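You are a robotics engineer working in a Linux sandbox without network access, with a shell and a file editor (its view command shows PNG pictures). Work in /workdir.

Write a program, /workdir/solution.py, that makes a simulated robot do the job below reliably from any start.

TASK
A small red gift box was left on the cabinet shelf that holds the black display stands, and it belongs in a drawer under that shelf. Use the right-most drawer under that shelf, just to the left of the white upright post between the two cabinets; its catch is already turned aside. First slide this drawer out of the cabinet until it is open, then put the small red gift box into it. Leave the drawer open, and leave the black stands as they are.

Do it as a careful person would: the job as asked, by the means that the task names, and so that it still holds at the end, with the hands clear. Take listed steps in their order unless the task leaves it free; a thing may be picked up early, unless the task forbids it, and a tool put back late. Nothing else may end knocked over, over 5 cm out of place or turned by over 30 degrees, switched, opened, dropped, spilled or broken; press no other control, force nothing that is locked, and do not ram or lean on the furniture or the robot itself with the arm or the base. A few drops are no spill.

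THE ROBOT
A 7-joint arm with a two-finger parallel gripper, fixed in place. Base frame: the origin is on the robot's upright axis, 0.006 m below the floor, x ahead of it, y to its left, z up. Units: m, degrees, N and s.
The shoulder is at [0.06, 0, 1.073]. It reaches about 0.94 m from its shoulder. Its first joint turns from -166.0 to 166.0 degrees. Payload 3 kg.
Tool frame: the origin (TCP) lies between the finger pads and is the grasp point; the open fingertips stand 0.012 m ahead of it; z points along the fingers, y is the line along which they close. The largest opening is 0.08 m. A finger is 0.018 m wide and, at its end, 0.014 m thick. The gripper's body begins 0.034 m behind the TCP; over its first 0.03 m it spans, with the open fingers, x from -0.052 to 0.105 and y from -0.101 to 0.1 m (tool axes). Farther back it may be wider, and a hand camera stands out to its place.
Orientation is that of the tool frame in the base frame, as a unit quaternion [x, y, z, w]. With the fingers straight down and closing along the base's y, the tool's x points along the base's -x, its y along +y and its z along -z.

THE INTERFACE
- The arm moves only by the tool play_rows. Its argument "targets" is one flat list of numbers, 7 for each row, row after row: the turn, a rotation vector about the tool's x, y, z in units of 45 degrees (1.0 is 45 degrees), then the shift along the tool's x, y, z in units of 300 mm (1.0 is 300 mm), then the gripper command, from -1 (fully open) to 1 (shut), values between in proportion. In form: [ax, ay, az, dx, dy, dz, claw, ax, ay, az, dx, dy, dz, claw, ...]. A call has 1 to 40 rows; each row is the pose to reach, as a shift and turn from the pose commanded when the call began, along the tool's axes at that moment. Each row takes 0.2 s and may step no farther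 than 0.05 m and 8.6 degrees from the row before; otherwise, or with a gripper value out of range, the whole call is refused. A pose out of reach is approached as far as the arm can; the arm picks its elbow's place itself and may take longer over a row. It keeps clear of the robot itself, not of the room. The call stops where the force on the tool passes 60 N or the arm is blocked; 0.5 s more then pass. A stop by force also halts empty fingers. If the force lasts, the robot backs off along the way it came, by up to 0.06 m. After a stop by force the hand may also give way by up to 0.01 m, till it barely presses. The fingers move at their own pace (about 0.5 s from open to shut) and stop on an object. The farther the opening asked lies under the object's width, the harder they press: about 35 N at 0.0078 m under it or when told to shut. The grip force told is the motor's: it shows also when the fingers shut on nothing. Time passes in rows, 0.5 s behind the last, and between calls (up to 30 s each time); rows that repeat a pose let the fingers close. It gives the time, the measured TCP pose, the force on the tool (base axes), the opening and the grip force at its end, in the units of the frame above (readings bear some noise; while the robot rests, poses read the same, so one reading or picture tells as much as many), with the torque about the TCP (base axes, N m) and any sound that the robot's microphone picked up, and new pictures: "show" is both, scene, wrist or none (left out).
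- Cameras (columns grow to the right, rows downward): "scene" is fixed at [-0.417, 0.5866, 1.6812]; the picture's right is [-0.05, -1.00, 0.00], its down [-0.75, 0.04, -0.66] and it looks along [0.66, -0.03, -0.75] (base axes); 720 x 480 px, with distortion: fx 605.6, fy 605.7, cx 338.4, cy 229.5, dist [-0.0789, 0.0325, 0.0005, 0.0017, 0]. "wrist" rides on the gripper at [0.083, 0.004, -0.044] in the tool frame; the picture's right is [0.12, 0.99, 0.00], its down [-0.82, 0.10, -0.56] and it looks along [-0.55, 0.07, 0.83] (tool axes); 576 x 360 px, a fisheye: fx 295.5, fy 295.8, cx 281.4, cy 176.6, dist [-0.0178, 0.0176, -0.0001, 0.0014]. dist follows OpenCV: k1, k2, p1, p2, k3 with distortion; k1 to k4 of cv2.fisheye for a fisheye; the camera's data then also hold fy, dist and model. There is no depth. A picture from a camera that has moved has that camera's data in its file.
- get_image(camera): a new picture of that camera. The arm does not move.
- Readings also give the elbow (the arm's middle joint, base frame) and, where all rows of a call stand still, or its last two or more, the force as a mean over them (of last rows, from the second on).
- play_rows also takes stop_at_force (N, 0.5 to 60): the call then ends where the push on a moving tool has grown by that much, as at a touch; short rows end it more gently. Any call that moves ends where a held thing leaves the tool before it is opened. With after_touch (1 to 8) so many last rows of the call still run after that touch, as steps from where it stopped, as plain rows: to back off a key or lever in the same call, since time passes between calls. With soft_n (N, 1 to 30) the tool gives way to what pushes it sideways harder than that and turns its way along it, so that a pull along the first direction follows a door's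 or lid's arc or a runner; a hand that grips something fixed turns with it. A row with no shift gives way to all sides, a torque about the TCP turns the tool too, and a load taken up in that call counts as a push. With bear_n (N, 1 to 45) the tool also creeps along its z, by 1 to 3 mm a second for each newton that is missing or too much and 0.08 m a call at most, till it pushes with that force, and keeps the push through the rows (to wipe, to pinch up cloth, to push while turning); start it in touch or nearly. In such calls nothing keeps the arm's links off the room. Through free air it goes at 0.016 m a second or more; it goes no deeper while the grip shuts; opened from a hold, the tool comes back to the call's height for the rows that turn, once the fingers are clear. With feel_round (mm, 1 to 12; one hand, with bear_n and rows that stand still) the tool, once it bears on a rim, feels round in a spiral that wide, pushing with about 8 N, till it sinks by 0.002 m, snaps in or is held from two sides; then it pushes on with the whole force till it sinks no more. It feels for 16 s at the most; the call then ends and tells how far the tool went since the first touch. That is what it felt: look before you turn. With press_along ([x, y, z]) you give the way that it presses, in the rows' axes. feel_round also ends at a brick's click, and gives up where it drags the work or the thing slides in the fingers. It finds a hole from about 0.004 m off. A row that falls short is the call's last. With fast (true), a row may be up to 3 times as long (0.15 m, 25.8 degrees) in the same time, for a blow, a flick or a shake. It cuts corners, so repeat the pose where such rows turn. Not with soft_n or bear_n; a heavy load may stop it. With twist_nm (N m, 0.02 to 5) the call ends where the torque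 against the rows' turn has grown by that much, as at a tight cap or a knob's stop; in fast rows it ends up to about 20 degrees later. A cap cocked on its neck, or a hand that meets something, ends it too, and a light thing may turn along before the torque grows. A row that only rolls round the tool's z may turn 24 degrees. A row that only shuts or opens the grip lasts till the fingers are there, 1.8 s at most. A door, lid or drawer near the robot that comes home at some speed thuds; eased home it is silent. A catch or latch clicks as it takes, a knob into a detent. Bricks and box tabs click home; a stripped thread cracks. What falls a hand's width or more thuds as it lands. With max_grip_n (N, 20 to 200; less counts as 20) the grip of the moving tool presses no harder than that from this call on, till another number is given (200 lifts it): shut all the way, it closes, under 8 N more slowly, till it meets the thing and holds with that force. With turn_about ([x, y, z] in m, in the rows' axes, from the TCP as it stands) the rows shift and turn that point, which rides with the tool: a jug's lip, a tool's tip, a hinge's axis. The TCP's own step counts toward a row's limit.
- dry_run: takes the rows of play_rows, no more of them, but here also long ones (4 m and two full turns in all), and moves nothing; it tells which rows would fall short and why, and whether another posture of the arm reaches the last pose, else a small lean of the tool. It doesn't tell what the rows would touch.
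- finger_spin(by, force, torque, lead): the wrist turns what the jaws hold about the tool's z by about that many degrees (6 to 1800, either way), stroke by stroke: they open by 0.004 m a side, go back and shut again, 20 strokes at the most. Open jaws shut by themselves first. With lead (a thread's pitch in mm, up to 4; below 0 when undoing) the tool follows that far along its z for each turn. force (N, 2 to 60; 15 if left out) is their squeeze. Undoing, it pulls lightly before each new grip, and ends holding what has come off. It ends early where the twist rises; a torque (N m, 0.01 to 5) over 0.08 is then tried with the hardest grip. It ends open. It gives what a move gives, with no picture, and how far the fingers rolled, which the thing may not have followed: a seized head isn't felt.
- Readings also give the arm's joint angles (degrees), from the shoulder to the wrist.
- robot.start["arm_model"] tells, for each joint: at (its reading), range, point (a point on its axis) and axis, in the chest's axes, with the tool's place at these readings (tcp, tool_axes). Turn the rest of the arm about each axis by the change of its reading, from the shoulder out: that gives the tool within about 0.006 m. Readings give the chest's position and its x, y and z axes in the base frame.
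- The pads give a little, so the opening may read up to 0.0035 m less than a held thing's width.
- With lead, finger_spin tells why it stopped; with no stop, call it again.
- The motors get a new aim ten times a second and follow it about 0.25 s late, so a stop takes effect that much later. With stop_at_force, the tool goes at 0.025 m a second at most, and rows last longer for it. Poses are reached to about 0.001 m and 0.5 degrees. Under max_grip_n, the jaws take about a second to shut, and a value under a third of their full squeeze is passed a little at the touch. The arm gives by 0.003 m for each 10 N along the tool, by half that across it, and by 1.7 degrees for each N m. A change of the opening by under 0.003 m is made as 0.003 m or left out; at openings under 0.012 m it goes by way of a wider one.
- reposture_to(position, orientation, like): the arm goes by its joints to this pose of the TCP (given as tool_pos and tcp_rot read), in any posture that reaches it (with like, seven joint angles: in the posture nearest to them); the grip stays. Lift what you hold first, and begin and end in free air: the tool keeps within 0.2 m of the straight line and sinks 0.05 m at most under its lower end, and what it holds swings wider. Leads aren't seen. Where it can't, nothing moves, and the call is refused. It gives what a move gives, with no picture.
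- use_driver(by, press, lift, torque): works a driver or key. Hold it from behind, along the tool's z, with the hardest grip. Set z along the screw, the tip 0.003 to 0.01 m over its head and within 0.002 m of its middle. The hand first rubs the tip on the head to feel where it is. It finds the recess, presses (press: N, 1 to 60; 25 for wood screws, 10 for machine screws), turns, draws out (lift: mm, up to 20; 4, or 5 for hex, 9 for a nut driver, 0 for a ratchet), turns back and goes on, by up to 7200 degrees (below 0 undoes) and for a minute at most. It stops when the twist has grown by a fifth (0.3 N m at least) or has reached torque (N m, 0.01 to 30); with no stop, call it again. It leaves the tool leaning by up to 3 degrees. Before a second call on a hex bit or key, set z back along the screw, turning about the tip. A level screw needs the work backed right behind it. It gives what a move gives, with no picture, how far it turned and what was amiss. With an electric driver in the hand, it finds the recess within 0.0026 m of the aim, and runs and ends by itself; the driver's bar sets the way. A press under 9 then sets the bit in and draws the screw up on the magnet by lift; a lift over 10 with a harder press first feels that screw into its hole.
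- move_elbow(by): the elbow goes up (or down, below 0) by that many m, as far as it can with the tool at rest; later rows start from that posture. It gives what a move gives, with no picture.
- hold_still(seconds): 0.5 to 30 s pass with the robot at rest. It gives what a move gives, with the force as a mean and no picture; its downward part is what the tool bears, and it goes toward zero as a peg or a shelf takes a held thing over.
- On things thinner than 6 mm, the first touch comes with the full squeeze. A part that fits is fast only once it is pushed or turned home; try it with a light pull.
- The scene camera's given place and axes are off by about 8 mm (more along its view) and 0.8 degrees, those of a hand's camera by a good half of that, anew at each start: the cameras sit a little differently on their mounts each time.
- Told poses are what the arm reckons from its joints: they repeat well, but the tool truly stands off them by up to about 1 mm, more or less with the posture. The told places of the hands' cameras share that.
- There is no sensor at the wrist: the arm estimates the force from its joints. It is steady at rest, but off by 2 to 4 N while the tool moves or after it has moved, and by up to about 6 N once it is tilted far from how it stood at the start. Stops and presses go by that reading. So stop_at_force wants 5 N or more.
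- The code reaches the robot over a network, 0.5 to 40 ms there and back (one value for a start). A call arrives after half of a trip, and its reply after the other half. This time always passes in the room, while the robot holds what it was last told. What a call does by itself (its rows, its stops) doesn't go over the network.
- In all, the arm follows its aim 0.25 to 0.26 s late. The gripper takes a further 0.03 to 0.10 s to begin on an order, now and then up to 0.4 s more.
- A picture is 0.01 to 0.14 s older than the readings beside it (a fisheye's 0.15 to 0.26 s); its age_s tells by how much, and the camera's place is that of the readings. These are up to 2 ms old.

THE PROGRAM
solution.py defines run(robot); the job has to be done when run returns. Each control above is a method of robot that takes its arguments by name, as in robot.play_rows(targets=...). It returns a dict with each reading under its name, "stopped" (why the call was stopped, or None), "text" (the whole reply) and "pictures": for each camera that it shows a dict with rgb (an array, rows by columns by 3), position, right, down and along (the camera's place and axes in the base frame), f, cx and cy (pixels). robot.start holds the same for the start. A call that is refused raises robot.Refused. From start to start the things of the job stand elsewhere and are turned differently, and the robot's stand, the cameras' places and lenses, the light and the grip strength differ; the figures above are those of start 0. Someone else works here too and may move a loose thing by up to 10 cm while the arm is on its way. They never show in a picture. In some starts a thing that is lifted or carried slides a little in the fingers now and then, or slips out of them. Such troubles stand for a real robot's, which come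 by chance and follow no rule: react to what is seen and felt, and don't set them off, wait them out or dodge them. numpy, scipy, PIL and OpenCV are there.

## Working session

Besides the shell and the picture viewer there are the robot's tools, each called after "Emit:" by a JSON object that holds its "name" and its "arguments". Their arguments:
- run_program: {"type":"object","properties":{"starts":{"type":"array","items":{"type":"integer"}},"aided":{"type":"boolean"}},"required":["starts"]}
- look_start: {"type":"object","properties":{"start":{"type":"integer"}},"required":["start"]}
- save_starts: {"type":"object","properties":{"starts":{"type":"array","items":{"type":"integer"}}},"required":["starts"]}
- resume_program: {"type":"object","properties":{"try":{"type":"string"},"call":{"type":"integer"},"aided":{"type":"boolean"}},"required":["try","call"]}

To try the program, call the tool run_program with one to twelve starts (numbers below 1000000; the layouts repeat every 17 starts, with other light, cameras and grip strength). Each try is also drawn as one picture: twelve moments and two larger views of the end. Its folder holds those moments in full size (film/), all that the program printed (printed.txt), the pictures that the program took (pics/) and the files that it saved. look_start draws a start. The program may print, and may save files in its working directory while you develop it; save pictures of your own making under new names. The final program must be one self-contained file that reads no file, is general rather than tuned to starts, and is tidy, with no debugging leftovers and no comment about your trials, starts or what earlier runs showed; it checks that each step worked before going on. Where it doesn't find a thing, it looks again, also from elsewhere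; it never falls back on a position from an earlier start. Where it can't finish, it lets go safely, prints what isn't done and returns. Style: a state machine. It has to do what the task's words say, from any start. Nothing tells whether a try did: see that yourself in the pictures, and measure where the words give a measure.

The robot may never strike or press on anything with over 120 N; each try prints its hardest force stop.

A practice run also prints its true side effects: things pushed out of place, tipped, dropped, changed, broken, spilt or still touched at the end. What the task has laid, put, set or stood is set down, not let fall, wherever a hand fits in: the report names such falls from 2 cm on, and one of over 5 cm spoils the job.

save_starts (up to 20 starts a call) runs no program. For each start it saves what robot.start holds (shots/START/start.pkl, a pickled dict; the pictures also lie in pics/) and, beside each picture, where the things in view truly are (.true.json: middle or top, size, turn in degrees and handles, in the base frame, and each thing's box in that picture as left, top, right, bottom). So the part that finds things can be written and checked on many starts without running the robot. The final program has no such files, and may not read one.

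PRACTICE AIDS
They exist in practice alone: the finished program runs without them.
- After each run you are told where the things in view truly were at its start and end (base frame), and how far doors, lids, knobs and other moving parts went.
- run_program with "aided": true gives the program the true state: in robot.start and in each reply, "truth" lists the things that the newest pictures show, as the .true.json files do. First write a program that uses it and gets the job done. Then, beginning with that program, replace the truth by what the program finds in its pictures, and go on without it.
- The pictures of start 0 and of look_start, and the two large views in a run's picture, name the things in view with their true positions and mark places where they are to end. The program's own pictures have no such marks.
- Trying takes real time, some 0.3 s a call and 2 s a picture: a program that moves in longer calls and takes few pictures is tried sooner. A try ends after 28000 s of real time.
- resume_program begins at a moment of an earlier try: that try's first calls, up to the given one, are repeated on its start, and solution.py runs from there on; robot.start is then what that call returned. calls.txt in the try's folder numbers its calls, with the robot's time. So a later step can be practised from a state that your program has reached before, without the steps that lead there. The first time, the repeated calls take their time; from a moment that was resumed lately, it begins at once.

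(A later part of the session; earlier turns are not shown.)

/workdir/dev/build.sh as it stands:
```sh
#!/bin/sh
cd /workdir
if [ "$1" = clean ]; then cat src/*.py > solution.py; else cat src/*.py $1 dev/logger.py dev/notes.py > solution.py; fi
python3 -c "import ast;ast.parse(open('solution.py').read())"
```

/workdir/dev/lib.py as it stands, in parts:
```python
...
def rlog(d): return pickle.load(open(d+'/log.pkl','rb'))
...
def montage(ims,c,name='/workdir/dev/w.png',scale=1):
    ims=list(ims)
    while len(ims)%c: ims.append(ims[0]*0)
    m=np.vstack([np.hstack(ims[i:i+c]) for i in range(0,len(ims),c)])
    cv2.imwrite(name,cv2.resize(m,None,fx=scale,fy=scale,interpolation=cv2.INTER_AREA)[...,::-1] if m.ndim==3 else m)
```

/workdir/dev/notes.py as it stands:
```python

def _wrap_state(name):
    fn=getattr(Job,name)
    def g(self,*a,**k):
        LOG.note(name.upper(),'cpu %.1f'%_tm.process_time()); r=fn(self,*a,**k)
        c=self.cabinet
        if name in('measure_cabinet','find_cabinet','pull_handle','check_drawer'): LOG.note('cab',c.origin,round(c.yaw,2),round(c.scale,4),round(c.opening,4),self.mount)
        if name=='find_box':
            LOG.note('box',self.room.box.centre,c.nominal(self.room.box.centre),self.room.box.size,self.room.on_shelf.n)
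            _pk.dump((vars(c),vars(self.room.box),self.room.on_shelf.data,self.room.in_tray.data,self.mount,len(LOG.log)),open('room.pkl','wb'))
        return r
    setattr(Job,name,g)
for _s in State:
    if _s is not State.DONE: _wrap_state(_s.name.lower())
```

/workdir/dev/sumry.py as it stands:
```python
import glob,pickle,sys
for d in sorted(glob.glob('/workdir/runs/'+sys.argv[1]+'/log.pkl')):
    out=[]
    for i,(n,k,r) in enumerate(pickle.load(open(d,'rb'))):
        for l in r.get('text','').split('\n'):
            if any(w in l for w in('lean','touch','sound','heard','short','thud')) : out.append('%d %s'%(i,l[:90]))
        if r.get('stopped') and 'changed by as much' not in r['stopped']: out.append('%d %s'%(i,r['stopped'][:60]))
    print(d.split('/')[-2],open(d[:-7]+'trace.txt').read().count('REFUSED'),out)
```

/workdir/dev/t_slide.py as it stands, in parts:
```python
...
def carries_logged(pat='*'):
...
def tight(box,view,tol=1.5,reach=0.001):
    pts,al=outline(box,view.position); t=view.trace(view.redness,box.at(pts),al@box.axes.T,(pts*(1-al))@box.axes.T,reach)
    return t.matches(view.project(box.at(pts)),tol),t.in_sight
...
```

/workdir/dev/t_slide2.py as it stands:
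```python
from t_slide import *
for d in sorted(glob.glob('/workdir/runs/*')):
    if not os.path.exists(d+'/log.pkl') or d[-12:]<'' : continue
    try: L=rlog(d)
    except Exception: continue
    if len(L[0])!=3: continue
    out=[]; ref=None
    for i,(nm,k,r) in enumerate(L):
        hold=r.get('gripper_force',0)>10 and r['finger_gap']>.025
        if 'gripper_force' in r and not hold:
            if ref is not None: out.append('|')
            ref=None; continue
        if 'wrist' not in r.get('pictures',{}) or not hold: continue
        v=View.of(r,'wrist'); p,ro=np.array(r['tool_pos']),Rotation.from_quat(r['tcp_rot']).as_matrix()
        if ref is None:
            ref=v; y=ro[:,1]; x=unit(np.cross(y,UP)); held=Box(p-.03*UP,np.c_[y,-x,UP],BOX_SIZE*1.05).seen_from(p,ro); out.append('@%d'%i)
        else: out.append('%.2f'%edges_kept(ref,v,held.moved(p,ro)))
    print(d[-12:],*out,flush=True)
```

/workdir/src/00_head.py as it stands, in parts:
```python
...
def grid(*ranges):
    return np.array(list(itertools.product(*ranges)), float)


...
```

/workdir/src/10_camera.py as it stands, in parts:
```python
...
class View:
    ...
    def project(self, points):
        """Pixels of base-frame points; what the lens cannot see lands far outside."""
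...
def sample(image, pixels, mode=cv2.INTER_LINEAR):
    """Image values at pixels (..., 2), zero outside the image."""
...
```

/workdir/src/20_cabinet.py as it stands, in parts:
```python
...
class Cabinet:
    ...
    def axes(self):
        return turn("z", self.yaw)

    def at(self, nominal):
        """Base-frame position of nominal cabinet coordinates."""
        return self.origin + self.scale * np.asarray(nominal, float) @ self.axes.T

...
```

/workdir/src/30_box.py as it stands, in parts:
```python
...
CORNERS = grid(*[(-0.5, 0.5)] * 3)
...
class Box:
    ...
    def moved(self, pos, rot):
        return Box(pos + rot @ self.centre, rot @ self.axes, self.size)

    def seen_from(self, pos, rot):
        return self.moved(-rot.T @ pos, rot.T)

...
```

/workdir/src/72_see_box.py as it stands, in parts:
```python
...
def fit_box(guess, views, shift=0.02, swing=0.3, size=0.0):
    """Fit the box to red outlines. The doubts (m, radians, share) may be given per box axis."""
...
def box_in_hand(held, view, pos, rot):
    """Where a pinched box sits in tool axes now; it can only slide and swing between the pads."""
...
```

View /workdir/dev/w.png

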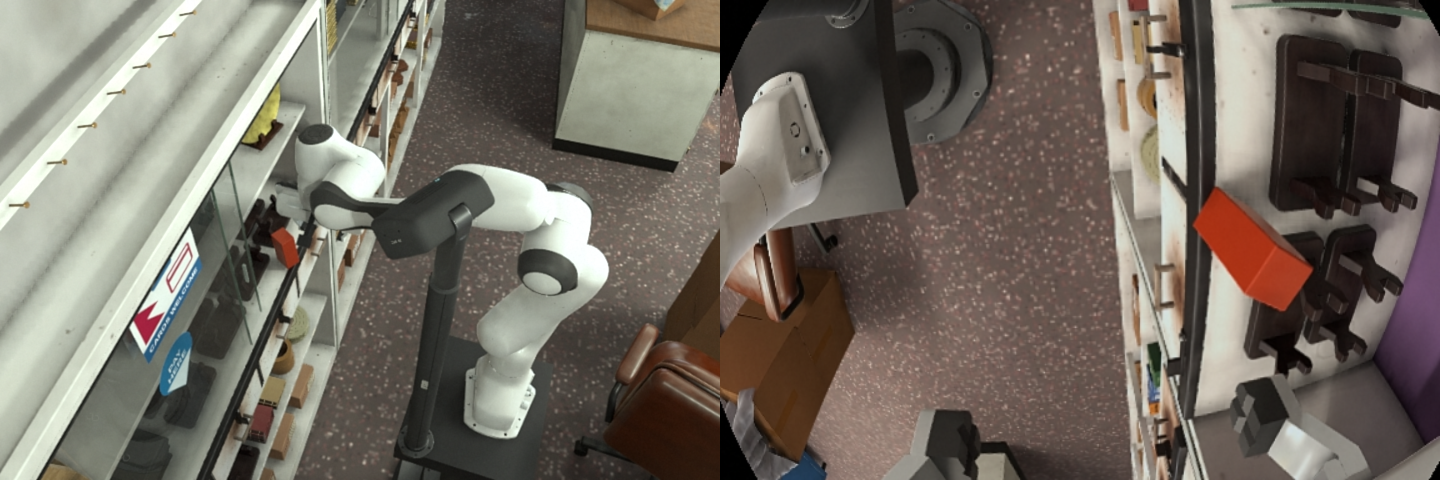

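```bash
cd /workdir && sh dev/build.sh && echo ok
```

```text
ok
```

Emit:
{"name": "run_program", "arguments": {"starts": [94,34,68,83,90,86,124]}}

```text
start 94: the program ran to its end; ended at 113 s after 71 calls; force stops 0; side effects: none; picture: runs/018_start94/film.png
truly, at the start (base frame, m): short cabinet fourth drawer middle [0.245, 0.716, 0.839], slid to 0.0 (shut 0.0, open 0.24); gift box middle [0.1, 0.611, 1.016], turned 150.0 degrees; display stand middle [0.019, 0.685, 1.009], turned 3.0 degrees; short cabinet third drawer catch middle [-0.03, 0.572, 0.907], turned to -0.0 degrees (shut 0.0, open 90.0); display stand middle [0.196, 0.694, 1.009], turned 3.0 degrees; plate easel middle [0.24, 0.733, 1.322], turned -6.0 degrees; display stand middle [-0.149, 0.672, 1.009], turned 3.0 degrees; display stand middle [0.016, 0.771, 1.009], turned 4.0 degrees; short cabinet fourth drawer catch middle [0.293, 0.594, 0.947], turned to 90.0 degrees (shut 0.0, open 90.0); brass wall plate middle [0.24, 0.728, 1.368], turned -6.0 degrees; display stand middle [0.194, 0.78, 1.009], turned 4.0 degrees; display stand middle [-0.158, 0.755, 1.009], turned 5.0 degrees; short cabinet second glass door middle [-0.347, 0.589, 1.245], slid to 0.4503 (shut 0.0, open 0.481); short cabinet third drawer middle [-0.038, 0.698, 0.839], slid to 0.0 (shut 0.0, open 0.24); print box middle [-0.21, 0.776, 1.37], turned 4.0 degrees
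truly, at the end (base frame, m): short cabinet fourth drawer middle [0.261, 0.476, 0.839], slid to 0.2404 (shut 0.0, open 0.24); gift box middle [0.303, 0.534, 0.854], turned 90.0 degrees; short cabinet fourth drawer top [0.259, 0.5, 0.806], turned 4.0 degrees; short cabinet fourth drawer catch middle [0.293, 0.594, 0.947], turned to 90.0 degrees (shut 0.0, open 90.0); leather purse middle [0.205, 0.534, 0.845], turned 6.0 degrees; display stand middle [0.196, 0.694, 1.009], turned 3.0 degrees; leather purse middle [0.212, 0.433, 0.814], turned 4.0 degrees; leather purse middle [0.204, 0.531, 0.829], turned 5.0 degrees; leather purse middle [0.206, 0.532, 0.814], turned 5.0 degrees; plate easel middle [0.24, 0.733, 1.322], turned -6.0 degrees; display stand middle [0.019, 0.685, 1.009], turned 3.0 degrees; short cabinet third drawer catch middle [-0.03, 0.572, 0.907], turned to -0.0 degrees (shut 0.0, open 90.0); display stand middle [0.194, 0.78, 1.009], turned 4.0 degrees; brass wall plate middle [0.24, 0.728, 1.368], turned -6.0 degrees; bag of wadding middle [0.492, 0.687, 0.998]; display stand middle [0.016, 0.771, 1.009], turned 4.0 degrees
truly, parts that move: short cabinet fourth drawer slides from 0 (shut) to 240 (open) mm: 0 at the start, 0 to 240.4 on the way, 240.4 at the end; short cabinet third drawer catch turns from 0 (shut) to 90 (open) degrees: -0 at the start, -0 to -0 on the way, -0 at the end; short cabinet fourth drawer catch turns from 0 (shut) to 90 (open) degrees: 90 at the start, 90 to 90 on the way, 90 at the end; short cabinet second glass door slides from 0 (shut) to 481 (open) mm: 450.3 at the start, 450.3 to 450.3 on the way, 450.3 at the end; short cabinet third drawer slides from 0 (shut) to 240 (open) mm: 0 at the start, 0 to 0 on the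 way, 0 at the end; long cabinet first drawer catch turns from 0 (shut) to 90 (open) degrees: -0 at the start, -0 to -0 on the way, -0 at the end; long cabinet first drawer slides from 0 (shut) to 240 (open) mm: 0 at the start, 0 to 0 on the way, 0 at the end; short cabinet second drawer catch turns from 0 (shut) to 90 (open) degrees: -0 at the start, -0 to -0 on the way, -0 at the end
Done: the drawer is 100% open and the box is in it.

start 34: the program ran to its end; ended at 117 s after 75 calls; force stops 0; side effects: none; picture: runs/018_start34/film.png
truly, at the start (base frame, m): short cabinet fourth drawer middle [0.244, 0.738, 0.826], slid to 0.0 (shut 0.0, open 0.232); gift box middle [0.115, 0.796, 0.995], turned 40.0 degrees; picture frame middle [0.511, 0.544, 1.232], turned -47.0 degrees; picture frame middle [0.51, 0.545, 1.263], turned -47.0 degrees; picture frame middle [0.511, 0.547, 1.243], turned -48.0 degrees; picture frame middle [0.513, 0.545, 1.253], turned -48.0 degrees; long cabinet first glass door middle [0.567, 0.255, 1.218], slid to -0.0 (shut 0.0, open 0.724); picture frame middle [0.513, 0.544, 1.283], turned -48.0 degrees; picture frame middle [0.514, 0.545, 1.273], turned -48.0 degrees; picture frame middle [0.513, 0.546, 1.293], turned -47.0 degrees; picture frame middle [0.514, 0.546, 1.304], turned -47.0 degrees; picture frame middle [0.514, 0.546, 1.314], turned -48.0 degrees; long cabinet second glass door middle [0.571, 0.232, 1.218], slid to 0.7334 (shut 0.0, open 0.733); picture frame middle [0.512, 0.546, 1.324], turned -48.0 degrees; picture frame middle [0.512, 0.547, 1.334], turned -47.0 degrees; picture frame middle [0.513, 0.546, 1.344], turned -48.0 degrees
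truly, at the end (base frame, m): short cabinet fourth drawer middle [0.072, 0.583, 0.826], slid to 0.2319 (shut 0.0, open 0.232); gift box middle [0.126, 0.558, 0.84], turned -10.0 degrees; short cabinet fourth drawer top [0.089, 0.598, 0.794], turned -48.0 degrees; short cabinet fourth drawer catch middle [0.18, 0.628, 0.93], turned to 90.0 degrees (shut 0.0, open 90.0); leather purse middle [0.082, 0.659, 0.832], turned -46.0 degrees; leather purse middle [0.01, 0.593, 0.801], turned -48.0 degrees; leather purse middle [0.079, 0.658, 0.817], turned -46.0 degrees; leather purse middle [0.081, 0.657, 0.801], turned -47.0 degrees; polish bottle middle [0.018, 0.896, 1.0], turned -93.0 degrees; plate easel middle [0.254, 0.751, 1.292], turned -58.0 degrees; display stand middle [0.259, 0.765, 0.991], turned -49.0 degrees; short cabinet third drawer catch middle [-0.03, 0.86, 0.892], turned to -0.0 degrees (shut 0.0, open 90.0); display stand middle [0.145, 0.895, 0.991], turned -49.0 degrees; bag of wadding middle [0.37, 0.533, 0.98]; brass wall plate middle [0.25, 0.749, 1.337], turned -58.0 degrees; display stand middle [0.323, 0.819, 0.991], turned -48.0 degrees
truly, parts that move: short cabinet fourth drawer slides from 0 (shut) to 232 (open) mm: 0 at the start, 0 to 232.1 on the way, 231.9 at the end; long cabinet first glass door slides from 0 (shut) to 724 (open) mm: -0 at the start, -0 to -0 on the way, -0 at the end; long cabinet second glass door slides from 0 (shut) to 733 (open) mm: 733.4 at the start, 733.4 to 733.4 on the way, 733.4 at the end; short cabinet fourth drawer catch turns from 0 (shut) to 90 (open) degrees: 90 at the start, 90 to 90 on the way, 90 at the end; short cabinet third drawer catch turns from 0 (shut) to 90 (open) degrees: -0 at the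 start, -0 to -0 on the way, -0 at the end; short cabinet third drawer slides from 0 (shut) to 232 (open) mm: 0 at the start, 0 to 0 on the way, 0 at the end; long cabinet first drawer catch turns from 0 (shut) to 90 (open) degrees: -0 at the start, -0 to -0 on the way, -0 at the end; long cabinet first drawer slides from 0 (shut) to 232 (open) mm: 0 at the start, 0 to 0 on the way, 0 at the end
Done: the drawer is 100% open and the box is in it.

start 68: the program ran to its end; ended at 123 s after 80 calls; force stops 0; side effects: none; picture: runs/018_start68/film.png
truly, at the start (base frame, m): short cabinet fourth drawer middle [0.244, 0.738, 0.826], slid to 0.0 (shut 0.0, open 0.232); gift box middle [0.115, 0.796, 0.995], turned 40.0 degrees; plate easel middle [0.254, 0.751, 1.292], turned -58.0 degrees; brass wall plate middle [0.25, 0.749, 1.337], turned -58.0 degrees; bag of wadding middle [0.37, 0.533, 0.98]; short cabinet fourth drawer catch middle [0.18, 0.628, 0.93], turned to 90.0 degrees (shut 0.0, open 90.0); film roll middle [0.537, 0.57, 1.147], turned -50.0 degrees; display stand middle [0.259, 0.765, 0.991], turned -49.0 degrees; long cabinet first drawer catch middle [0.367, 0.422, 0.892], turned to -0.0 degrees (shut 0.0, open 90.0); roll cradle middle [0.54, 0.572, 1.025], turned -50.0 degrees; display stand middle [0.323, 0.819, 0.991], turned -48.0 degrees; long cabinet first glass door middle [0.567, 0.255, 1.218], slid to -0.0 (shut 0.0, open 0.724)
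truly, at the end (base frame, m): short cabinet fourth drawer middle [0.072, 0.583, 0.826], slid to 0.2318 (shut 0.0, open 0.232); gift box middle [0.118, 0.561, 0.84], turned 10.0 degrees; short cabinet fourth drawer top [0.089, 0.598, 0.794], turned -48.0 degrees; short cabinet fourth drawer catch middle [0.18, 0.628, 0.93], turned to 90.0 degrees (shut 0.0, open 90.0); leather purse middle [0.082, 0.659, 0.832], turned -46.0 degrees; leather purse middle [0.01, 0.593, 0.801], turned -48.0 degrees; leather purse middle [0.079, 0.658, 0.817], turned -46.0 degrees; leather purse middle [0.081, 0.657, 0.801], turned -47.0 degrees; display stand middle [0.259, 0.765, 0.991], turned -49.0 degrees; plate easel middle [0.254, 0.751, 1.292], turned -58.0 degrees; polish bottle middle [0.018, 0.896, 1.0], turned -93.0 degrees; short cabinet third drawer catch middle [-0.03, 0.86, 0.892], turned to -0.0 degrees (shut 0.0, open 90.0); bag of wadding middle [0.37, 0.533, 0.98]; display stand middle [0.145, 0.895, 0.991], turned -49.0 degrees; brass wall plate middle [0.25, 0.749, 1.337], turned -58.0 degrees; display stand middle [0.323, 0.819, 0.991], turned -48.0 degrees
truly, parts that move: short cabinet fourth drawer slides from 0 (shut) to 232 (open) mm: 0 at the start, 0 to 232.1 on the way, 231.8 at the end; short cabinet fourth drawer catch turns from 0 (shut) to 90 (open) degrees: 90 at the start, 90 to 90 on the way, 90 at the end; long cabinet first drawer catch turns from 0 (shut) to 90 (open) degrees: -0 at the start, -0 to -0 on the way, -0 at the end; long cabinet first glass door slides from 0 (shut) to 724 (open) mm: -0 at the start, -0 to -0 on the way, -0 at the end; short cabinet third drawer catch turns from 0 (shut) to 90 (open) degrees: -0 at the start,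 -0 to -0 on the way, -0 at the end; short cabinet third drawer slides from 0 (shut) to 232 (open) mm: 0 at the start, 0 to 0 on the way, 0 at the end; long cabinet first drawer slides from 0 (shut) to 232 (open) mm: 0 at the start, 0 to 0 on the way, 0 at the end
The box has slid in the fingers.
Done: the drawer is 100% open and the box is in it.

start 83: the program ran to its end; ended at 127 s after 84 calls; force stops 0; side effects: gift box was let fall 3 cm into its place; picture: runs/018_start83/film.png
truly, at the start (base frame, m): short cabinet fourth drawer middle [0.477, 0.641, 0.921], slid to 0.0 (shut 0.0, open 0.261); gift box middle [0.364, 0.642, 1.111], turned 26.0 degrees
truly, at the end (base frame, m): short cabinet fourth drawer middle [0.28, 0.47, 0.921], slid to 0.2605 (shut 0.0, open 0.261); gift box middle [0.339, 0.45, 0.937], turned -1.0 degrees; short cabinet fourth drawer top [0.3, 0.487, 0.885], turned -49.0 degrees; short cabinet fourth drawer catch middle [0.402, 0.519, 1.038], turned to 90.0 degrees (shut 0.0, open 90.0); leather purse middle [0.294, 0.556, 0.928], turned -47.0 degrees; leather purse middle [0.211, 0.483, 0.893], turned -49.0 degrees; leather purse middle [0.29, 0.554, 0.911], turned -47.0 degrees; display stand middle [0.477, 0.608, 1.101], turned -50.0 degrees; leather purse middle [0.293, 0.554, 0.893], turned -48.0 degrees; display stand middle [0.353, 0.756, 1.101], turned -50.0 degrees; plate easel middle [0.489, 0.655, 1.446], turned -59.0 degrees; short cabinet third drawer catch middle [0.172, 0.784, 0.995], turned to -0.0 degrees (shut 0.0, open 90.0); brass wall plate middle [0.484, 0.653, 1.496], turned -59.0 degrees; bag of wadding middle [0.614, 0.407, 1.094]; display stand middle [0.552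, 0.675, 1.101], turned -47.0 degrees
truly, parts that move: short cabinet fourth drawer slides from 0 (shut) to 261 (open) mm: 0 at the start, 0 to 261.1 on the way, 260.5 at the end; short cabinet third drawer catch turns from 0 (shut) to 90 (open) degrees: -0 at the start, -0 to -0 on the way, -0 at the end; short cabinet fourth drawer catch turns from 0 (shut) to 90 (open) degrees: 90 at the start, 90 to 90 on the way, 90 at the end; short cabinet third drawer slides from 0 (shut) to 261 (open) mm: 0 at the start, 0 to 0 on the way, 0 at the end; long cabinet first drawer catch turns from 0 (shut) to 90 (open) degrees: -0 at the start, -0 to -0 on the way, -0 at the end; long cabinet first drawer slides from 0 (shut) to 261 (open) mm: 0 at the start, 0 to 0 on the way, 0 at the end; short cabinet second glass door slides from 0 (shut) to 522 (open) mm: 446 at the start, 446 to 446 on the way, 446 at the end
The box has slid in the fingers.
CARRY: a move was stopped: stopped in row 16: the held thing left the tool; the commanded pose is now the measured one
FIND_BOX: no red box is on the shelf
Done: the drawer is 100% open and the box is in it.

start 90: the program ran to its end; ended at 236 s after 150 calls; force stops 0; side effects: none; picture: runs/018_start90/film.png
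truly, at the start (base frame, m): short cabinet fourth drawer middle [0.336, 0.699, 0.925], slid to 0.0 (shut 0.0, open 0.259); gift box middle [0.196, 0.675, 1.117], turned -83.0 degrees; short cabinet third drawer catch middle [0.015, 0.793, 0.999], turned to -0.0 degrees (shut 0.0, open 90.0); display stand middle [0.122, 0.856, 1.106], turned -38.0 degrees
truly, at the end (base frame, m): short cabinet fourth drawer middle [0.169, 0.501, 0.925], slid to 0.2594 (shut 0.0, open 0.259); gift box middle [0.233, 0.482, 0.941], turned -97.0 degrees; short cabinet fourth drawer top [0.185, 0.521, 0.889], turned -40.0 degrees; short cabinet fourth drawer catch middle [0.281, 0.568, 1.042], turned to 90.0 degrees (shut 0.0, open 90.0); leather purse middle [0.168, 0.587, 0.932], turned -38.0 degrees; leather purse middle [0.098, 0.504, 0.898], turned -40.0 degrees; hand bell middle [0.363, 0.627, 1.143], turned -67.0 degrees; leather purse middle [0.165, 0.586, 0.915], turned -39.0 degrees; display stand middle [0.263, 0.735, 1.106], turned -40.0 degrees; leather purse middle [0.168, 0.585, 0.898], turned -39.0 degrees; plate easel middle [0.345, 0.715, 1.446], turned -50.0 degrees; short cabinet third drawer catch middle [0.015, 0.793, 0.999], turned to -0.0 degrees (shut 0.0, open 90.0); display stand middle [0.122, 0.856, 1.106], turned -38.0 degrees; display stand middle [0.325, 0.804, 1.106], turned -40.0 degrees; bag of wadding middle [0.506, 0.49, 1.097]; brass wall plate middle [0.341, 0.712, 1.496], turned -50.0 degrees
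truly, parts that move: short cabinet fourth drawer slides from 0 (shut) to 259 (open) mm: 0 at the start, 0 to 259.5 on the way, 259.4 at the end; short cabinet third drawer catch turns from 0 (shut) to 90 (open) degrees: -0 at the start, -0 to -0 on the way, -0 at the end; short cabinet fourth drawer catch turns from 0 (shut) to 90 (open) degrees: 90 at the start, 90 to 90 on the way, 90 at the end; short cabinet third drawer slides from 0 (shut) to 259 (open) mm: 0 at the start, 0 to 0 on the way, 0 at the end; long cabinet first drawer catch turns from 0 (shut) to 90 (open) degrees: -0 at the start, -0 to -0 on the way, -0 at the end; long cabinet first drawer slides from 0 (shut) to 259 (open) mm: 0 at the start, 0 to 0 on the way, 0 at the end
The box has slid in the fingers.
The box has slid in the fingers.
Done: the drawer is 100% open and the box is in it.

start 86: the program ran to its end; ended at 132 s after 81 calls; force stops 0; side effects: none; picture: runs/018_start86/film.png
truly, at the start (base frame, m): short cabinet fourth drawer middle [0.6, 0.473, 0.945], slid to 0.0 (shut 0.0, open 0.27); gift box middle [0.381, 0.552, 1.144], turned 9.0 degrees; plate easel middle [0.611, 0.488, 1.487], turned -56.0 degrees; display stand middle [0.537, 0.502, 1.134], turned -45.0 degrees; short cabinet fourth drawer catch middle [0.529, 0.343, 1.066], turned to 90.0 degrees (shut 0.0, open 90.0); display stand middle [0.404, 0.65, 1.134], turned -47.0 degrees; brass wall plate middle [0.607, 0.485, 1.539], turned -56.0 degrees; copper tumbler middle [0.645, 0.4, 1.133], turned 94.0 degrees; short cabinet third drawer catch middle [0.278, 0.605, 1.021], turned to -0.0 degrees (shut 0.0, open 90.0); display stand middle [0.614, 0.58, 1.134], turned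 -44.0 degrees; display stand middle [0.485, 0.717, 1.134], turned -46.0 degrees
truly, at the end (base frame, m): short cabinet fourth drawer middle [0.405, 0.286, 0.945], slid to 0.2698 (shut 0.0, open 0.27); gift box middle [0.464, 0.234, 0.961], turned 39.0 degrees; short cabinet fourth drawer top [0.425, 0.304, 0.907], turned -46.0 degrees; short cabinet fourth drawer catch middle [0.529, 0.343, 1.066], turned to 90.0 degrees (shut 0.0, open 90.0); leather purse middle [0.415, 0.375, 0.952], turned -44.0 degrees; display stand middle [0.537, 0.502, 1.134], turned -45.0 degrees; leather purse middle [0.333, 0.296, 0.916], turned -46.0 degrees; leather purse middle [0.411, 0.374, 0.934], turned -45.0 degrees; copper tumbler middle [0.645, 0.4, 1.133], turned 94.0 degrees; leather purse middle [0.414, 0.373, 0.916], turned -45.0 degrees; plate easel middle [0.611, 0.488, 1.487], turned -56.0 degrees; short cabinet third drawer catch middle [0.278, 0.605, 1.021], turned to -0.0 degrees (shut 0.0, open 90.0); display stand middle [0.404, 0.65, 1.134], turned -47.0 degrees; brass wall plate middle [0.607, 0.485, 1.539], turned -56.0 degrees
truly, parts that move: short cabinet fourth drawer slides from 0 (shut) to 270 (open) mm: 0 at the start, 0 to 269.9 on the way, 269.8 at the end; short cabinet fourth drawer catch turns from 0 (shut) to 90 (open) degrees: 90 at the start, 90 to 90 on the way, 90 at the end; short cabinet third drawer catch turns from 0 (shut) to 90 (open) degrees: -0 at the start, -0 to -0 on the way, -0 at the end; short cabinet third drawer slides from 0 (shut) to 270 (open) mm: 0 at the start, 0 to 0 on the way, 0 at the end; long cabinet first drawer catch turns from 0 (shut) to 90 (open) degrees: -0 at the start, -0 to -0 on the way, -0 at the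 end; long cabinet first drawer slides from 0 (shut) to 270 (open) mm: 0 at the start, 0 to 0 on the way, 0 at the end
Done: the drawer is 100% open and the box is in it.

start 124: the program ran to its end; ended at 137 s after 86 calls; force stops 0; side effects: none; picture: runs/018_start124/film.png
truly, at the start (base frame, m): short cabinet fourth drawer middle [0.336, 0.699, 0.925], slid to 0.0 (shut 0.0, open 0.259); gift box middle [0.196, 0.676, 1.117], turned -83.0 degrees; short cabinet fourth drawer catch middle [0.281, 0.568, 1.042], turned to 90.0 degrees (shut 0.0, open 90.0); plate easel middle [0.345, 0.715, 1.446], turned -50.0 degrees; display stand middle [0.262, 0.734, 1.106], turned -41.0 degrees; brass wall plate middle [0.341, 0.712, 1.496], turned -50.0 degrees; short cabinet third drawer catch middle [0.015, 0.793, 0.999], turned to -0.0 degrees (shut 0.0, open 90.0)
truly, at the end (base frame, m): short cabinet fourth drawer middle [0.169, 0.501, 0.925], slid to 0.2594 (shut 0.0, open 0.259); gift box middle [0.237, 0.484, 0.941], turned -94.0 degrees; short cabinet fourth drawer top [0.185, 0.521, 0.889], turned -40.0 degrees; short cabinet fourth drawer catch middle [0.281, 0.568, 1.042], turned to 90.0 degrees (shut 0.0, open 90.0); leather purse middle [0.168, 0.587, 0.932], turned -38.0 degrees; display stand middle [0.262, 0.734, 1.106], turned -41.0 degrees; leather purse middle [0.098, 0.504, 0.898], turned -40.0 degrees; leather purse middle [0.165, 0.585, 0.915], turned -39.0 degrees; hand bell middle [0.388, 0.636, 1.123], turned -173.0 degrees; leather purse middle [0.168, 0.585, 0.898], turned -39.0 degrees; plate easel middle [0.345, 0.715, 1.446], turned -50.0 degrees; short cabinet third drawer catch middle [0.015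, 0.793, 0.999], turned to -0.0 degrees (shut 0.0, open 90.0); display stand middle [0.122, 0.856, 1.106], turned -38.0 degrees; brass wall plate middle [0.341, 0.712, 1.496], turned -50.0 degrees; display stand middle [0.325, 0.804, 1.106], turned -40.0 degrees
truly, parts that move: short cabinet fourth drawer slides from 0 (shut) to 259 (open) mm: 0 at the start, 0 to 259.5 on the way, 259.4 at the end; short cabinet fourth drawer catch turns from 0 (shut) to 90 (open) degrees: 90 at the start, 90 to 90 on the way, 90 at the end; short cabinet third drawer catch turns from 0 (shut) to 90 (open) degrees: -0 at the start, -0 to -0 on the way, -0 at the end; short cabinet third drawer slides from 0 (shut) to 259 (open) mm: 0 at the start, 0 to 0 on the way, 0 at the end; long cabinet first drawer catch turns from 0 (shut) to 90 (open) degrees: -0 at the start, -0 to -0 on the way, -0 at the end; long cabinet first drawer slides from 0 (shut) to 259 (open) mm: 0 at the start, 0 to 0 on the way, 0 at the end
Done: the drawer is 100% open and the box is in it.
```

```bash
cd /workdir/dev && export OMP_NUM_THREADS=1 OPENBLAS_NUM_THREADS=1 && python3 sumry.py '018*'; sed -i "s#glob.glob('/workdir/runs/\*')#glob.glob('/workdir/runs/'+sys.argv[1])#" t_slide2.py; python3 t_slide2.py '018*'; python3 - <<'E'
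from lib import *
ims=[]
for d in ('018_start68','018_start83','018_start90'):
    L=rlog('/workdir/runs/'+d)
    H=[(i,r) for i,(n,k,r) in enumerate(L) if 'wrist' in r.get('pictures',{}) and r['gripper_force']>10 and r['finger_gap']>.025]
    for i,r in H:
        im=r['pictures']['wrist']['rgb'][:,110:470].copy(); cv2.putText(im,d[-2:]+' %d'%i,(5,30),0,1,(255,255,0),2); ims.append(im)
montage(ims,7,scale=.6)
E
for s in 68 83 90; do echo $s; awk '/max_grip_n.: 25/{p=1} /FIND_BOX|CHECK_RES/{p=0} p' ../runs/018_start$s/trace.txt | sed -E 's/\[-?[0-9]+(, -?[0-9]+){6}\]//' | grep -v show | cut -c1-130; done
```

```text
018_start124 0 []
018_start34 0 []
018_start68 0 []
018_start83 0 ['63 stopped in row 16: the held thing left the tool; the command']
018_start86 0 []
018_start90 0 []
018_start94 0 []
018_start124 @67 0.77 0.71 0.82 0.92 0.86 |
/018_start34 @54 1.00 1.00 1.00 1.00 0.99 0.97 |
/018_start68 @53 1.00 1.00 1.00 0.99 0.98 0.23 0.28 0.95 0.94 |
/018_start83 @50 0.98 0.99 0.48 0.50 0.44 0.38 |
/018_start86 @62 0.99 0.99 0.98 0.99 -0.03 |
/018_start90 @66 0.24 | @98 | @100 | @131 0.86 0.71 0.78 0.81 0.72 |
/018_start94 @52 0.86 0.85 0.86 0.88 0.86 |
68
52 82.3 play 3 {'max_grip_n': 25} [0.1157, 0.7975, 1.0232]  [-1.2, 2.0, -1.0] 0.0464 20.4  
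# CARRY cpu 11.9
54 84.2 play 3  [0.1155, 0.7976, 1.0553]  [-1.6, 1.5, -3.5] 0.0464 19.7  
56 86.0 play 3  [0.0923, 0.7758, 1.0567]  [-2.0, 0.3, -4.2] 0.0464 20.1  
58 88.5 play 6  [0.1351, 0.7272, 1.0562]  [0.2, 0.6, -4.1] 0.0464 20.5  
60 91.3 play 8  [0.0718, 0.6695, 1.0555]  [-0.3, 1.5, -2.9] 0.0464 19.9  
62 94.8 play 11  [0.1294, 0.5598, 1.0557]  [-4.0, 2.9, -1.6] 0.0464 20.0  
64 98.9 play 14  [0.1293, 0.5595, 0.897]  [-2.7, 2.3, -2.5] 0.0464 20.1  
# CARRY cpu 12.3
66 100.9 play 2  [0.1295, 0.56, 0.912]  [-1.9, 2.5, -3.5] 0.0464 19.5  
68 103.2 play 5  [0.1185, 0.5619, 0.9119]  [-2.5, 0.8, -2.4] 0.0464 20.0  
70 104.7 play 1  [0.119, 0.5619, 0.9094]  [-2.7, 2.2, -3.1] 0.0464 19.6  
# SET_DOWN cpu 12.5
72 110.6 play 23 {'stop_at_force': 6} [0.1191, 0.5621, 0.8681]  [-2.5, 1.8, -0.9] 0.0464 19.9 stopped in row 23: the force on the 
73 112.0 play 3  [0.1189, 0.5611, 0.8681]  [-2.4, 2.0, -1.9] 0.0684 0.1  
74 114.3 play 9  [0.1192, 0.5612, 0.9679]  [-2.8, 0.5, -0.4] 0.0684 0.0  
75 115.4 play 3  [0.1192, 0.5612, 0.968]  [-2.9, 0.6, -0.4] 0.08 0.0  
83
49 82.8 play 3 {'max_grip_n': 25} [0.3626, 0.6397, 1.1448]  [-1.0, 0.8, 0.0] 0.0524 27.1  
# CARRY cpu 13.9
51 84.7 play 3  [0.3615, 0.6397, 1.1798]  [0.5, 0.4, -1.9] 0.0524 26.8  
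53 86.4 play 1  [0.352, 0.6323, 1.1789]  [0.4, 0.6, -3.3] 0.052 26.7  
55 89.5 play 9  [0.2806, 0.5665, 1.1809]  [-0.1, 0.6, -2.8] 0.0507 26.5  
# CARRY cpu 14.2
57 92.0 play 3  [0.2803, 0.5664, 1.2123]  [0.1, -0.1, -2.8] 0.0507 26.2  
59 93.5 play 1  [0.2736, 0.5608, 1.212]  [0.1, 1.4, -2.1] 0.0507 27.2  
61 97.0 play 11  [0.3398, 0.4477, 1.2123]  [-1.2, 1.0, -2.2] 0.0507 27.0  
63 101.7 play 16  [0.3396, 0.4466, 1.0296]  [-0.3, -1.6, -0.2] 0.0 18.5 stopped in row 16: the held thing left the tool; the comma
64 103.4 play 3  [0.3396, 0.4466, 1.0297]  [-0.4, -1.7, -0.3] 0.0221 0.0  
65 105.3 play 7  [0.3393, 0.4461, 1.1099]  [0.8, 0.3, -3.2] 0.0221 0.0  
66 106.9 play 3  [0.3393, 0.4461, 1.1097]  [0.9, 0.3, -3.2] 0.0796 0.1  
90
65 103.7 play 3 {'max_grip_n': 25} [0.1989, 0.6765, 1.1475]  [-0.8, -0.3, -0.2] 0.041 22.1  
# CARRY cpu 12.8
67 105.7 play 4  [0.1993, 0.6762, 1.1853]  [-0.8, 0.2, -1.0] 0.041 21.9  
# PUT_BACK cpu 13.0
69 107.9 play 4  [0.2058, 0.677, 1.1859]  [-0.2, 1.9, -0.9] 0.041 22.1  
70 111.4 play 15 {'stop_at_force': 6} [0.2052, 0.6767, 1.1554]  [0.8, 2.0, -0.5] 0.041 21.9  
71 112.7 play 3  [0.2052, 0.6768, 1.1554]  [0.8, 1.9, 0.5] 0.0631 0.1  
72 114.7 play 7  [0.1448, 0.6751, 1.2088]  [2.0, -0.4, 0.4] 0.0631 0.0  
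73 116.0 play 3  [0.1447, 0.6752, 1.2087]  [1.5, -0.6, 0.3] 0.0802 0.0  
97 154.5 play 3 {'max_grip_n': 25} [0.2253, 0.6764, 1.1468]  [-0.5, 0.4, -0.3] 0.041 21.9  
# CARRY cpu 20.8
99 156.3 play 3  [0.2268, 0.6767, 1.1821]  [0.8, -1.5, -0.1] 0.0418 0.1  
# PUT_BACK cpu 21.0
101 158.7 play 2  [0.2197, 0.6775, 1.1894]  [1.5, 0.6, -1.2] 0.0403 21.6  
102 160.5 play 13 {'stop_at_force': 6} [0.2198, 0.6776, 1.1831]  [1.0, 0.0, 0.4] 0.0403 21.0 stopped in row 7: the force on the to
103 161.8 play 3  [0.2198, 0.6776, 1.1831]  [0.6, -0.1, 0.0] 0.0623 0.0  
104 163.7 play 7  [0.1656, 0.6773, 1.2428]  [-1.2, 0.1, -0.4] 0.0623 0.1  
105 165.0 play 3  [0.1656, 0.6773, 1.2428]  [-1.3, 0.1, -0.2] 0.0802 0.0  
130 205.2 play 3 {'max_grip_n': 25} [0.2312, 0.6757, 1.1466]  [-0.4, 0.5, -0.1] 0.041 21.9  
# CARRY cpu 29.1
132 207.0 play 3  [0.2303, 0.6755, 1.1807]  [-0.1, -0.2, -0.9] 0.041 21.9  
134 208.5 play 1  [0.225, 0.6667, 1.181]  [0.5, 0.8, -0.2] 0.041 22.3  
136 211.5 play 9  [0.1609, 0.5932, 1.1816]  [0.2, 0.9, -0.2] 0.041 22.3  
138 215.1 play 12  [0.2347, 0.4817, 1.1811]  [0.8, 0.4, 0.0] 0.041 22.4  
140 219.5 play 16  [0.2348, 0.4813, 1.0017]  [0.4, 0.3, -0.3] 0.041 22.7  
# SET_DOWN cpu 29.3
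142 224.4 play 24 {'stop_at_force': 6} [0.2351, 0.4815, 0.9721]  [-0.6, -0.5, 2.5] 0.041 21.7 stopped in row 18: the force on the 
143 225.7 play 3  [0.235, 0.4815, 0.9721]  [0.2, 0.1, 1.4] 0.0631 0.2  
144 228.0 play 9  [0.2352, 0.482, 1.0719]  [-0.4, 0.4, -0.2] 0.0631 0.0  
145 229.3 play 3  [0.2353, 0.4819, 1.0719]  [-0.4, 0.3, 0.2] 0.0802 0.1  
```

View /workdir/dev/w.png

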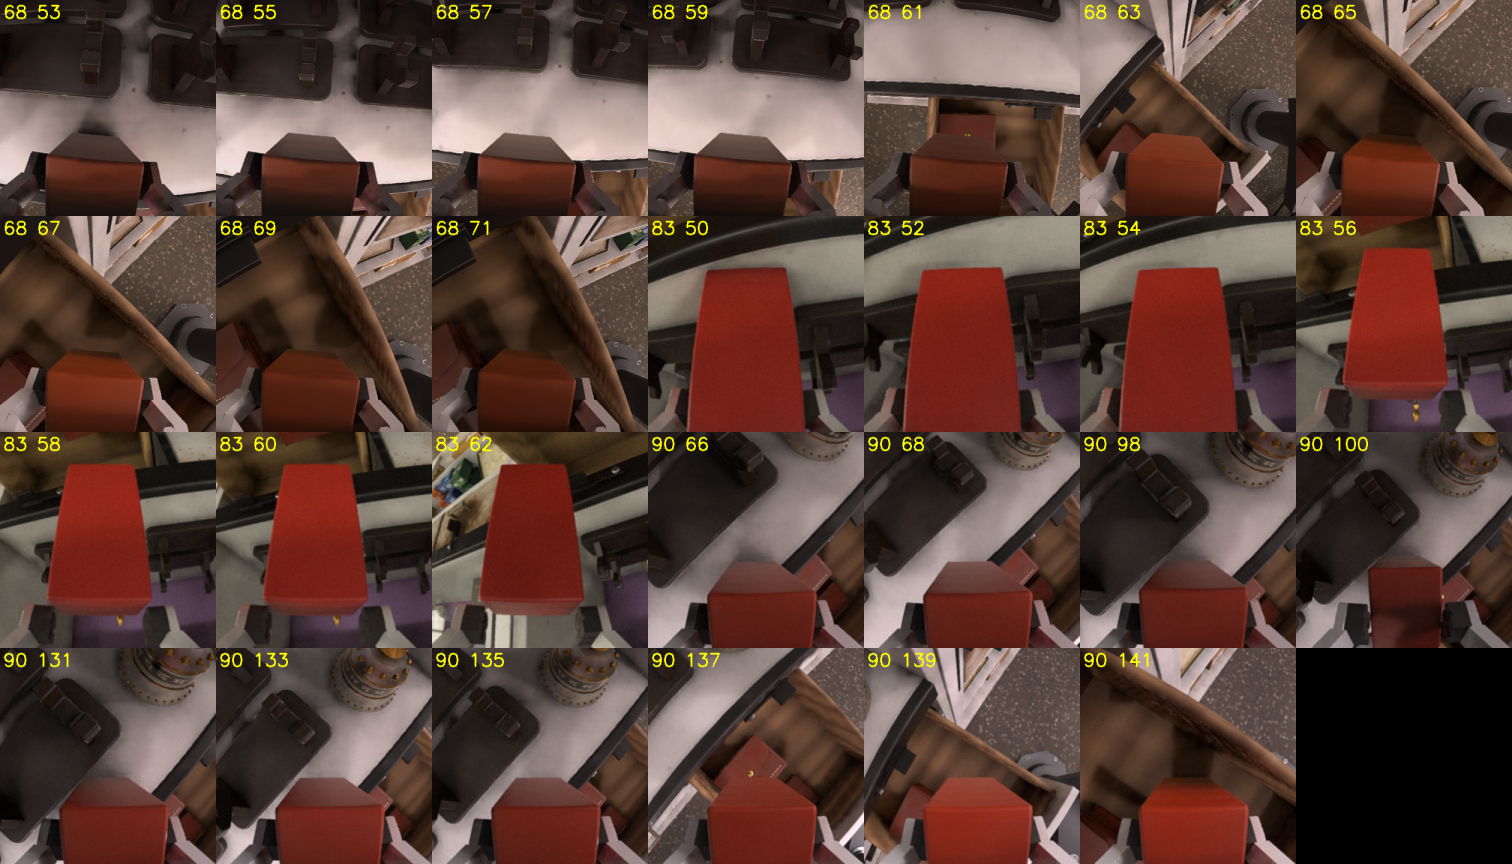

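```bash
cd /workdir/dev && export OMP_NUM_THREADS=1 OPENBLAS_NUM_THREADS=1 && cat > t_slide3.py <<'E'
from t_slide import *
def dataset():
    D=[]
    for name,box,S in carries_logged('01[3-8]*'):
        if name.endswith('83'): S=S[:3]
        if name[-3:] in('120','t86'): S=S[:-1]
        i,v,p,r=S[0]; fit=fit_box(box,[v],0.002,np.where(box.size<box.size.max(),0.01,0.2)); held=(fit.thing if fit.agreement>.7 else box).seen_from(p,r)
        D+=[(name,i,held,S[0][1],v,p,r) for i,v,p,r in S[1:]]
    return D
def draw(v,boxes):
    im=v.rgb.copy()
    for b,col in zip(boxes,((0,255,0),(255,255,0),(0,255,255))):
        for k,a,c in itertools.product(range(3),(-.5,.5),(-.5,.5)):
            for q in v.project(b.at(np.array([np.roll((t,a,c),k) for t in np.linspace(-.5,.5,25)]))): cv2.circle(im,tuple(np.round(q).astype(int)),1,col,-1)
    return im[100:,110:470]
def err(a,b): return 1000*np.linalg.norm(a.at(CORNERS)-b.at(CORNERS),axis=1).mean()
def tilt(a,b): return np.degrees(Rotation.from_matrix(a.axes@b.axes.T).magnitude())
if __name__=='__main__':
    ims=[]
    for name,i,held,v0,v,p,r in dataset():
        now=box_in_hand(held,v,p,r)
        if err(now,held)>7:
            print(name,i,'%.0f %.0f'%(err(now,held),tilt(now,held)),tight(now.moved(p,r),v),tight(held.moved(p,r),v)); ims.append(draw(v,[held.moved(p,r),now.moved(p,r)]))
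    montage(ims[:12],4)
E
python3 t_slide3.py
```

```text
017_start124 142 23 2 (47, np.int64(50)) (35, np.int64(48))
017_start124 144 22 3 (43, np.int64(50)) (37, np.int64(48))
017_start124 146 25 9 (34, np.int64(51)) (11, np.int64(48))
017_start124 148 23 10 (32, np.int64(52)) (8, np.int64(48))
017_start127 104 8 2 (22, np.int64(36)) (12, np.int64(33))
017_start127 106 19 2 (35, np.int64(44)) (21, np.int64(33))
018_start124 69 30 15 (47, np.int64(47)) (29, np.int64(48))
018_start124 71 24 15 (37, np.int64(37)) (30, np.int64(48))
/018_start34 56 9 4 (34, np.int64(34)) (0, np.int64(33))
/018_start34 58 8 3 (34, np.int64(34)) (0, np.int64(33))
/018_start34 60 8 3 (34, np.int64(34)) (0, np.int64(33))
/018_start34 62 30 17 (8, np.int64(8)) (3, np.int64(33))
/018_start34 64 18 5 (35, np.int64(44)) (2, np.int64(33))
/018_start34 66 11 4 (28, np.int64(37)) (2, np.int64(33))
/018_start68 55 9 3 (39, np.int64(39)) (0, np.int64(41))
/018_start68 57 9 2 (39, np.int64(39)) (0, np.int64(41))
/018_start68 59 9 3 (39, np.int64(39)) (0, np.int64(41))
/018_start68 63 17 4 (35, np.int64(52)) (0, np.int64(41))
/018_start68 65 12 3 (32, np.int64(42)) (0, np.int64(41))
/018_start68 67 7 3 (38, np.int64(39)) (0, np.int64(41))
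/018_start68 71 7 3 (38, np.int64(39)) (0, np.int64(41))
/018_start90 135 15 2 (40, np.int64(48)) (24, np.int64(40))
/018_start90 137 32 9 (33, np.int64(51)) (5, np.int64(39))
```

View /workdir/dev/w.png

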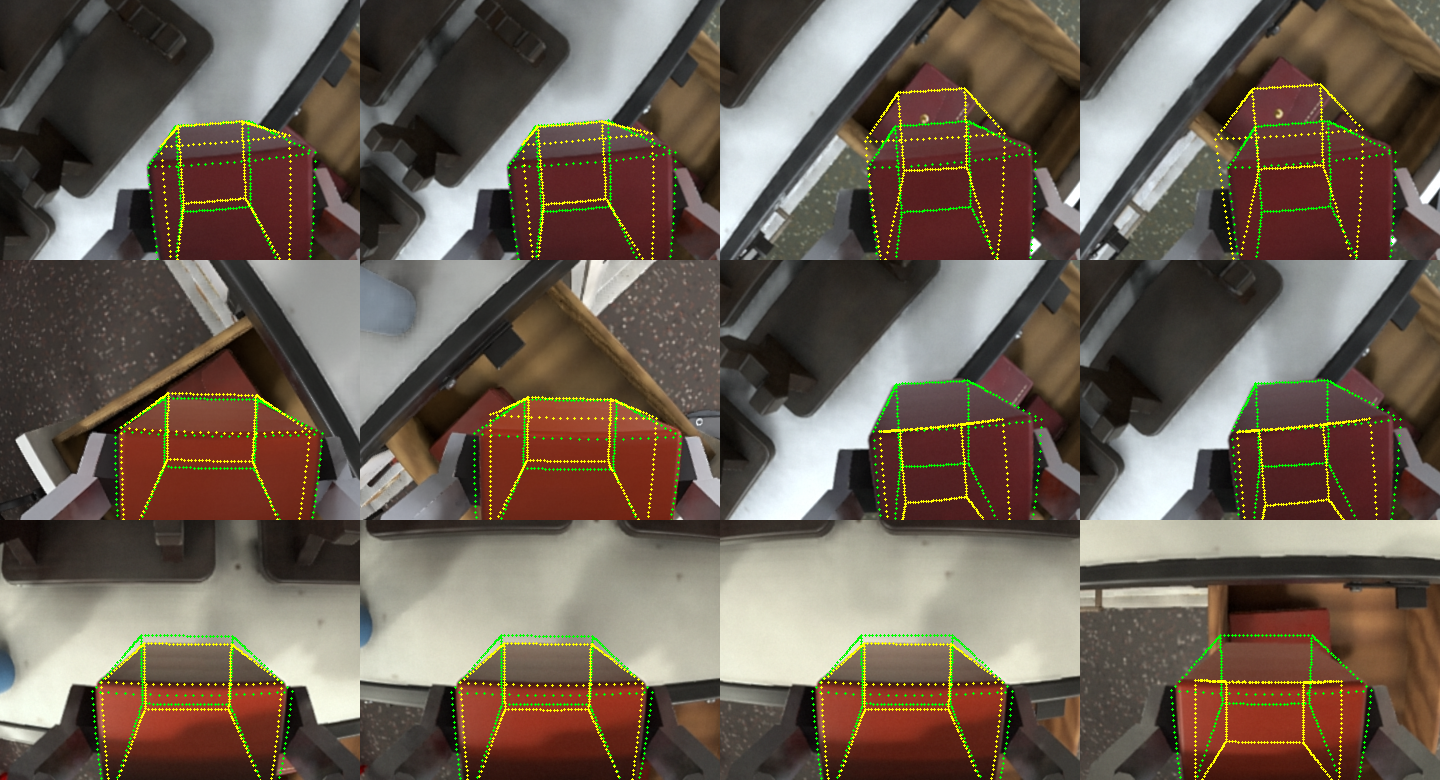

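```bash
cd /workdir/dev && export OMP_NUM_THREADS=1 OPENBLAS_NUM_THREADS=1 && cat > t_slide4.py <<'E'
from t_slide3 import *
def edge_field(view, blur):
    """Doubled-angle edge directions, weak and strong edges alike."""
    logs=np.log(cv2.GaussianBlur(view.rgb.astype(np.float32),(0,0),1.2)+20)
    gy,gx=np.gradient(logs,axis=(0,1))
    f=((gx+1j*gy)**2).sum(2); f=f/(np.abs(f)+G0**2)
    return cv2.GaussianBlur(np.dstack([f.real,f.imag]).astype(np.float32),(0,0),blur)*blur
G0=0.02
EDG=[(k,a,b) for k,a,b in itertools.product(range(3),(-.5,.5),(-.5,.5))]
FR=np.array([[np.roll((t,a,b),k) for t in np.linspace(-.5,.5,9)] for k,a,b in EDG])
def score(held,view,pos,rot,X,field):
    Rm=Rotation.from_rotvec(X[:,3:],degrees=True).as_matrix()
    eye=(view.position-pos)@rot
    e=(np.einsum('nji,nj->ni',Rm,np.broadcast_to(eye,(len(X),3)))-X[:,:3]-held.centre)@held.axes/held.size
    vis=np.stack([(e[:,k-2]/a>1)|(e[:,k-1]/b>1) for k,a,b in EDG],1)
    P=(held.at(FR.reshape(-1,3))+X[:,None,:3])@Rm.transpose(0,2,1)
    px=view.project(pos+P@rot.T).reshape(len(X),12,-1,2)
    d=np.diff(px,axis=2)@(1,1j); mid=(px[:,:,1:]+px[:,:,:-1])/2
    f=sample(field,mid)@(1,1j)
    s=-(f*np.conj(d**2)).real/(np.abs(d)+1e-6)
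    return (s.sum(2)*vis).sum(1)
def track(held,view,pos,rot,X,step,rg):
    for blur in (6,4,2.5,1.5,1):
        field=edge_field(view,blur)
        for _ in range(2):
            s=score(held,view,pos,rot,X,field); best=X[np.argsort(-s)[:30]]
            X=np.vstack([best,np.repeat(best,20,0)+rg.normal(size=(600,6))*step*blur])
    x=best[0]; return held.moved(x[:3],np.eye(3)).moved(np.zeros(3),Rotation.from_rotvec(x[3:],degrees=True).as_matrix())
def in_hand(held,view,pos,rot,rg):
    down=-rot[2]; side=np.cross((0,1,0),down)
    g=grid(np.arange(-.004,.041,.003),np.arange(-.009,.01,.003),range(-30,31,3))
    X=np.c_[g[:,:1]*down+g[:,1:2]*side,g[:,2:]*(0,1,0)]
    return track(held,view,pos,rot,X,np.array([2e-4,1e-4,2e-4,.05,.2,.05]),rg)
if __name__=='__main__':
    rg=np.random.default_rng(0); ims=[]; ref={}; E=[]
    for name,i,held,v0,v,p,r in dataset()[int(sys.argv[1])::2]:
        t=time.process_time(); now=in_hand(held,v,p,r,rg); t=time.process_time()-t
        E.append((err(now,held),tilt(now,held)))
        if err(now,held)>7:
            print(name,i,'%.0f %.0f'%E[-1],'%.1fs'%t); ims.append(draw(v,[held.moved(p,r),now.moved(p,r)]))
    print(len(E),np.percentile(E,(50,90,100),axis=0).T,t)
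    if ims: montage(ims[:12],4,name='w%s.png'%sys.argv[1])
E
(python3 t_slide4.py 1 > a.txt &); python3 t_slide4.py 0; sleep 3; cat a.txt
```

```text
017_start122 52 8 4 0.1s
017_start122 56 7 5 0.1s
017_start124 140 13 12 0.1s
017_start124 148 13 12 0.1s
017_start127 98 10 11 0.1s
017_start127 102 10 11 0.1s
018_start124 73 17 15 0.1s
/018_start34 58 16 16 0.1s
/018_start34 62 16 16 0.1s
/018_start34 66 17 17 0.1s
/018_start68 57 18 18 0.1s
/018_start68 61 19 18 0.1s
/018_start68 65 13 13 0.1s
/018_start68 69 9 9 0.1s
/018_start90 137 18 15 0.1s
58 [[ 3.588 15.757 18.738]
 [ 2.094 14.955 17.716]] 0.11502174399999987
017_start122 54 10 3 0.1s
017_start122 58 9 5 0.1s
017_start124 142 13 12 0.1s
017_start124 146 13 12 0.1s
017_start127 100 10 11 0.1s
017_start127 104 11 11 0.1s
/018_start34 56 16 16 0.1s
/018_start34 60 16 16 0.1s
/018_start34 64 16 17 0.1s
/018_start68 55 19 17 0.1s
/018_start68 59 19 17 0.1s
/018_start68 63 7 3 0.1s
58 [[ 3.628 12.627 18.771]
 [ 1.967 11.703 17.428]] 0.11926132600000017
```

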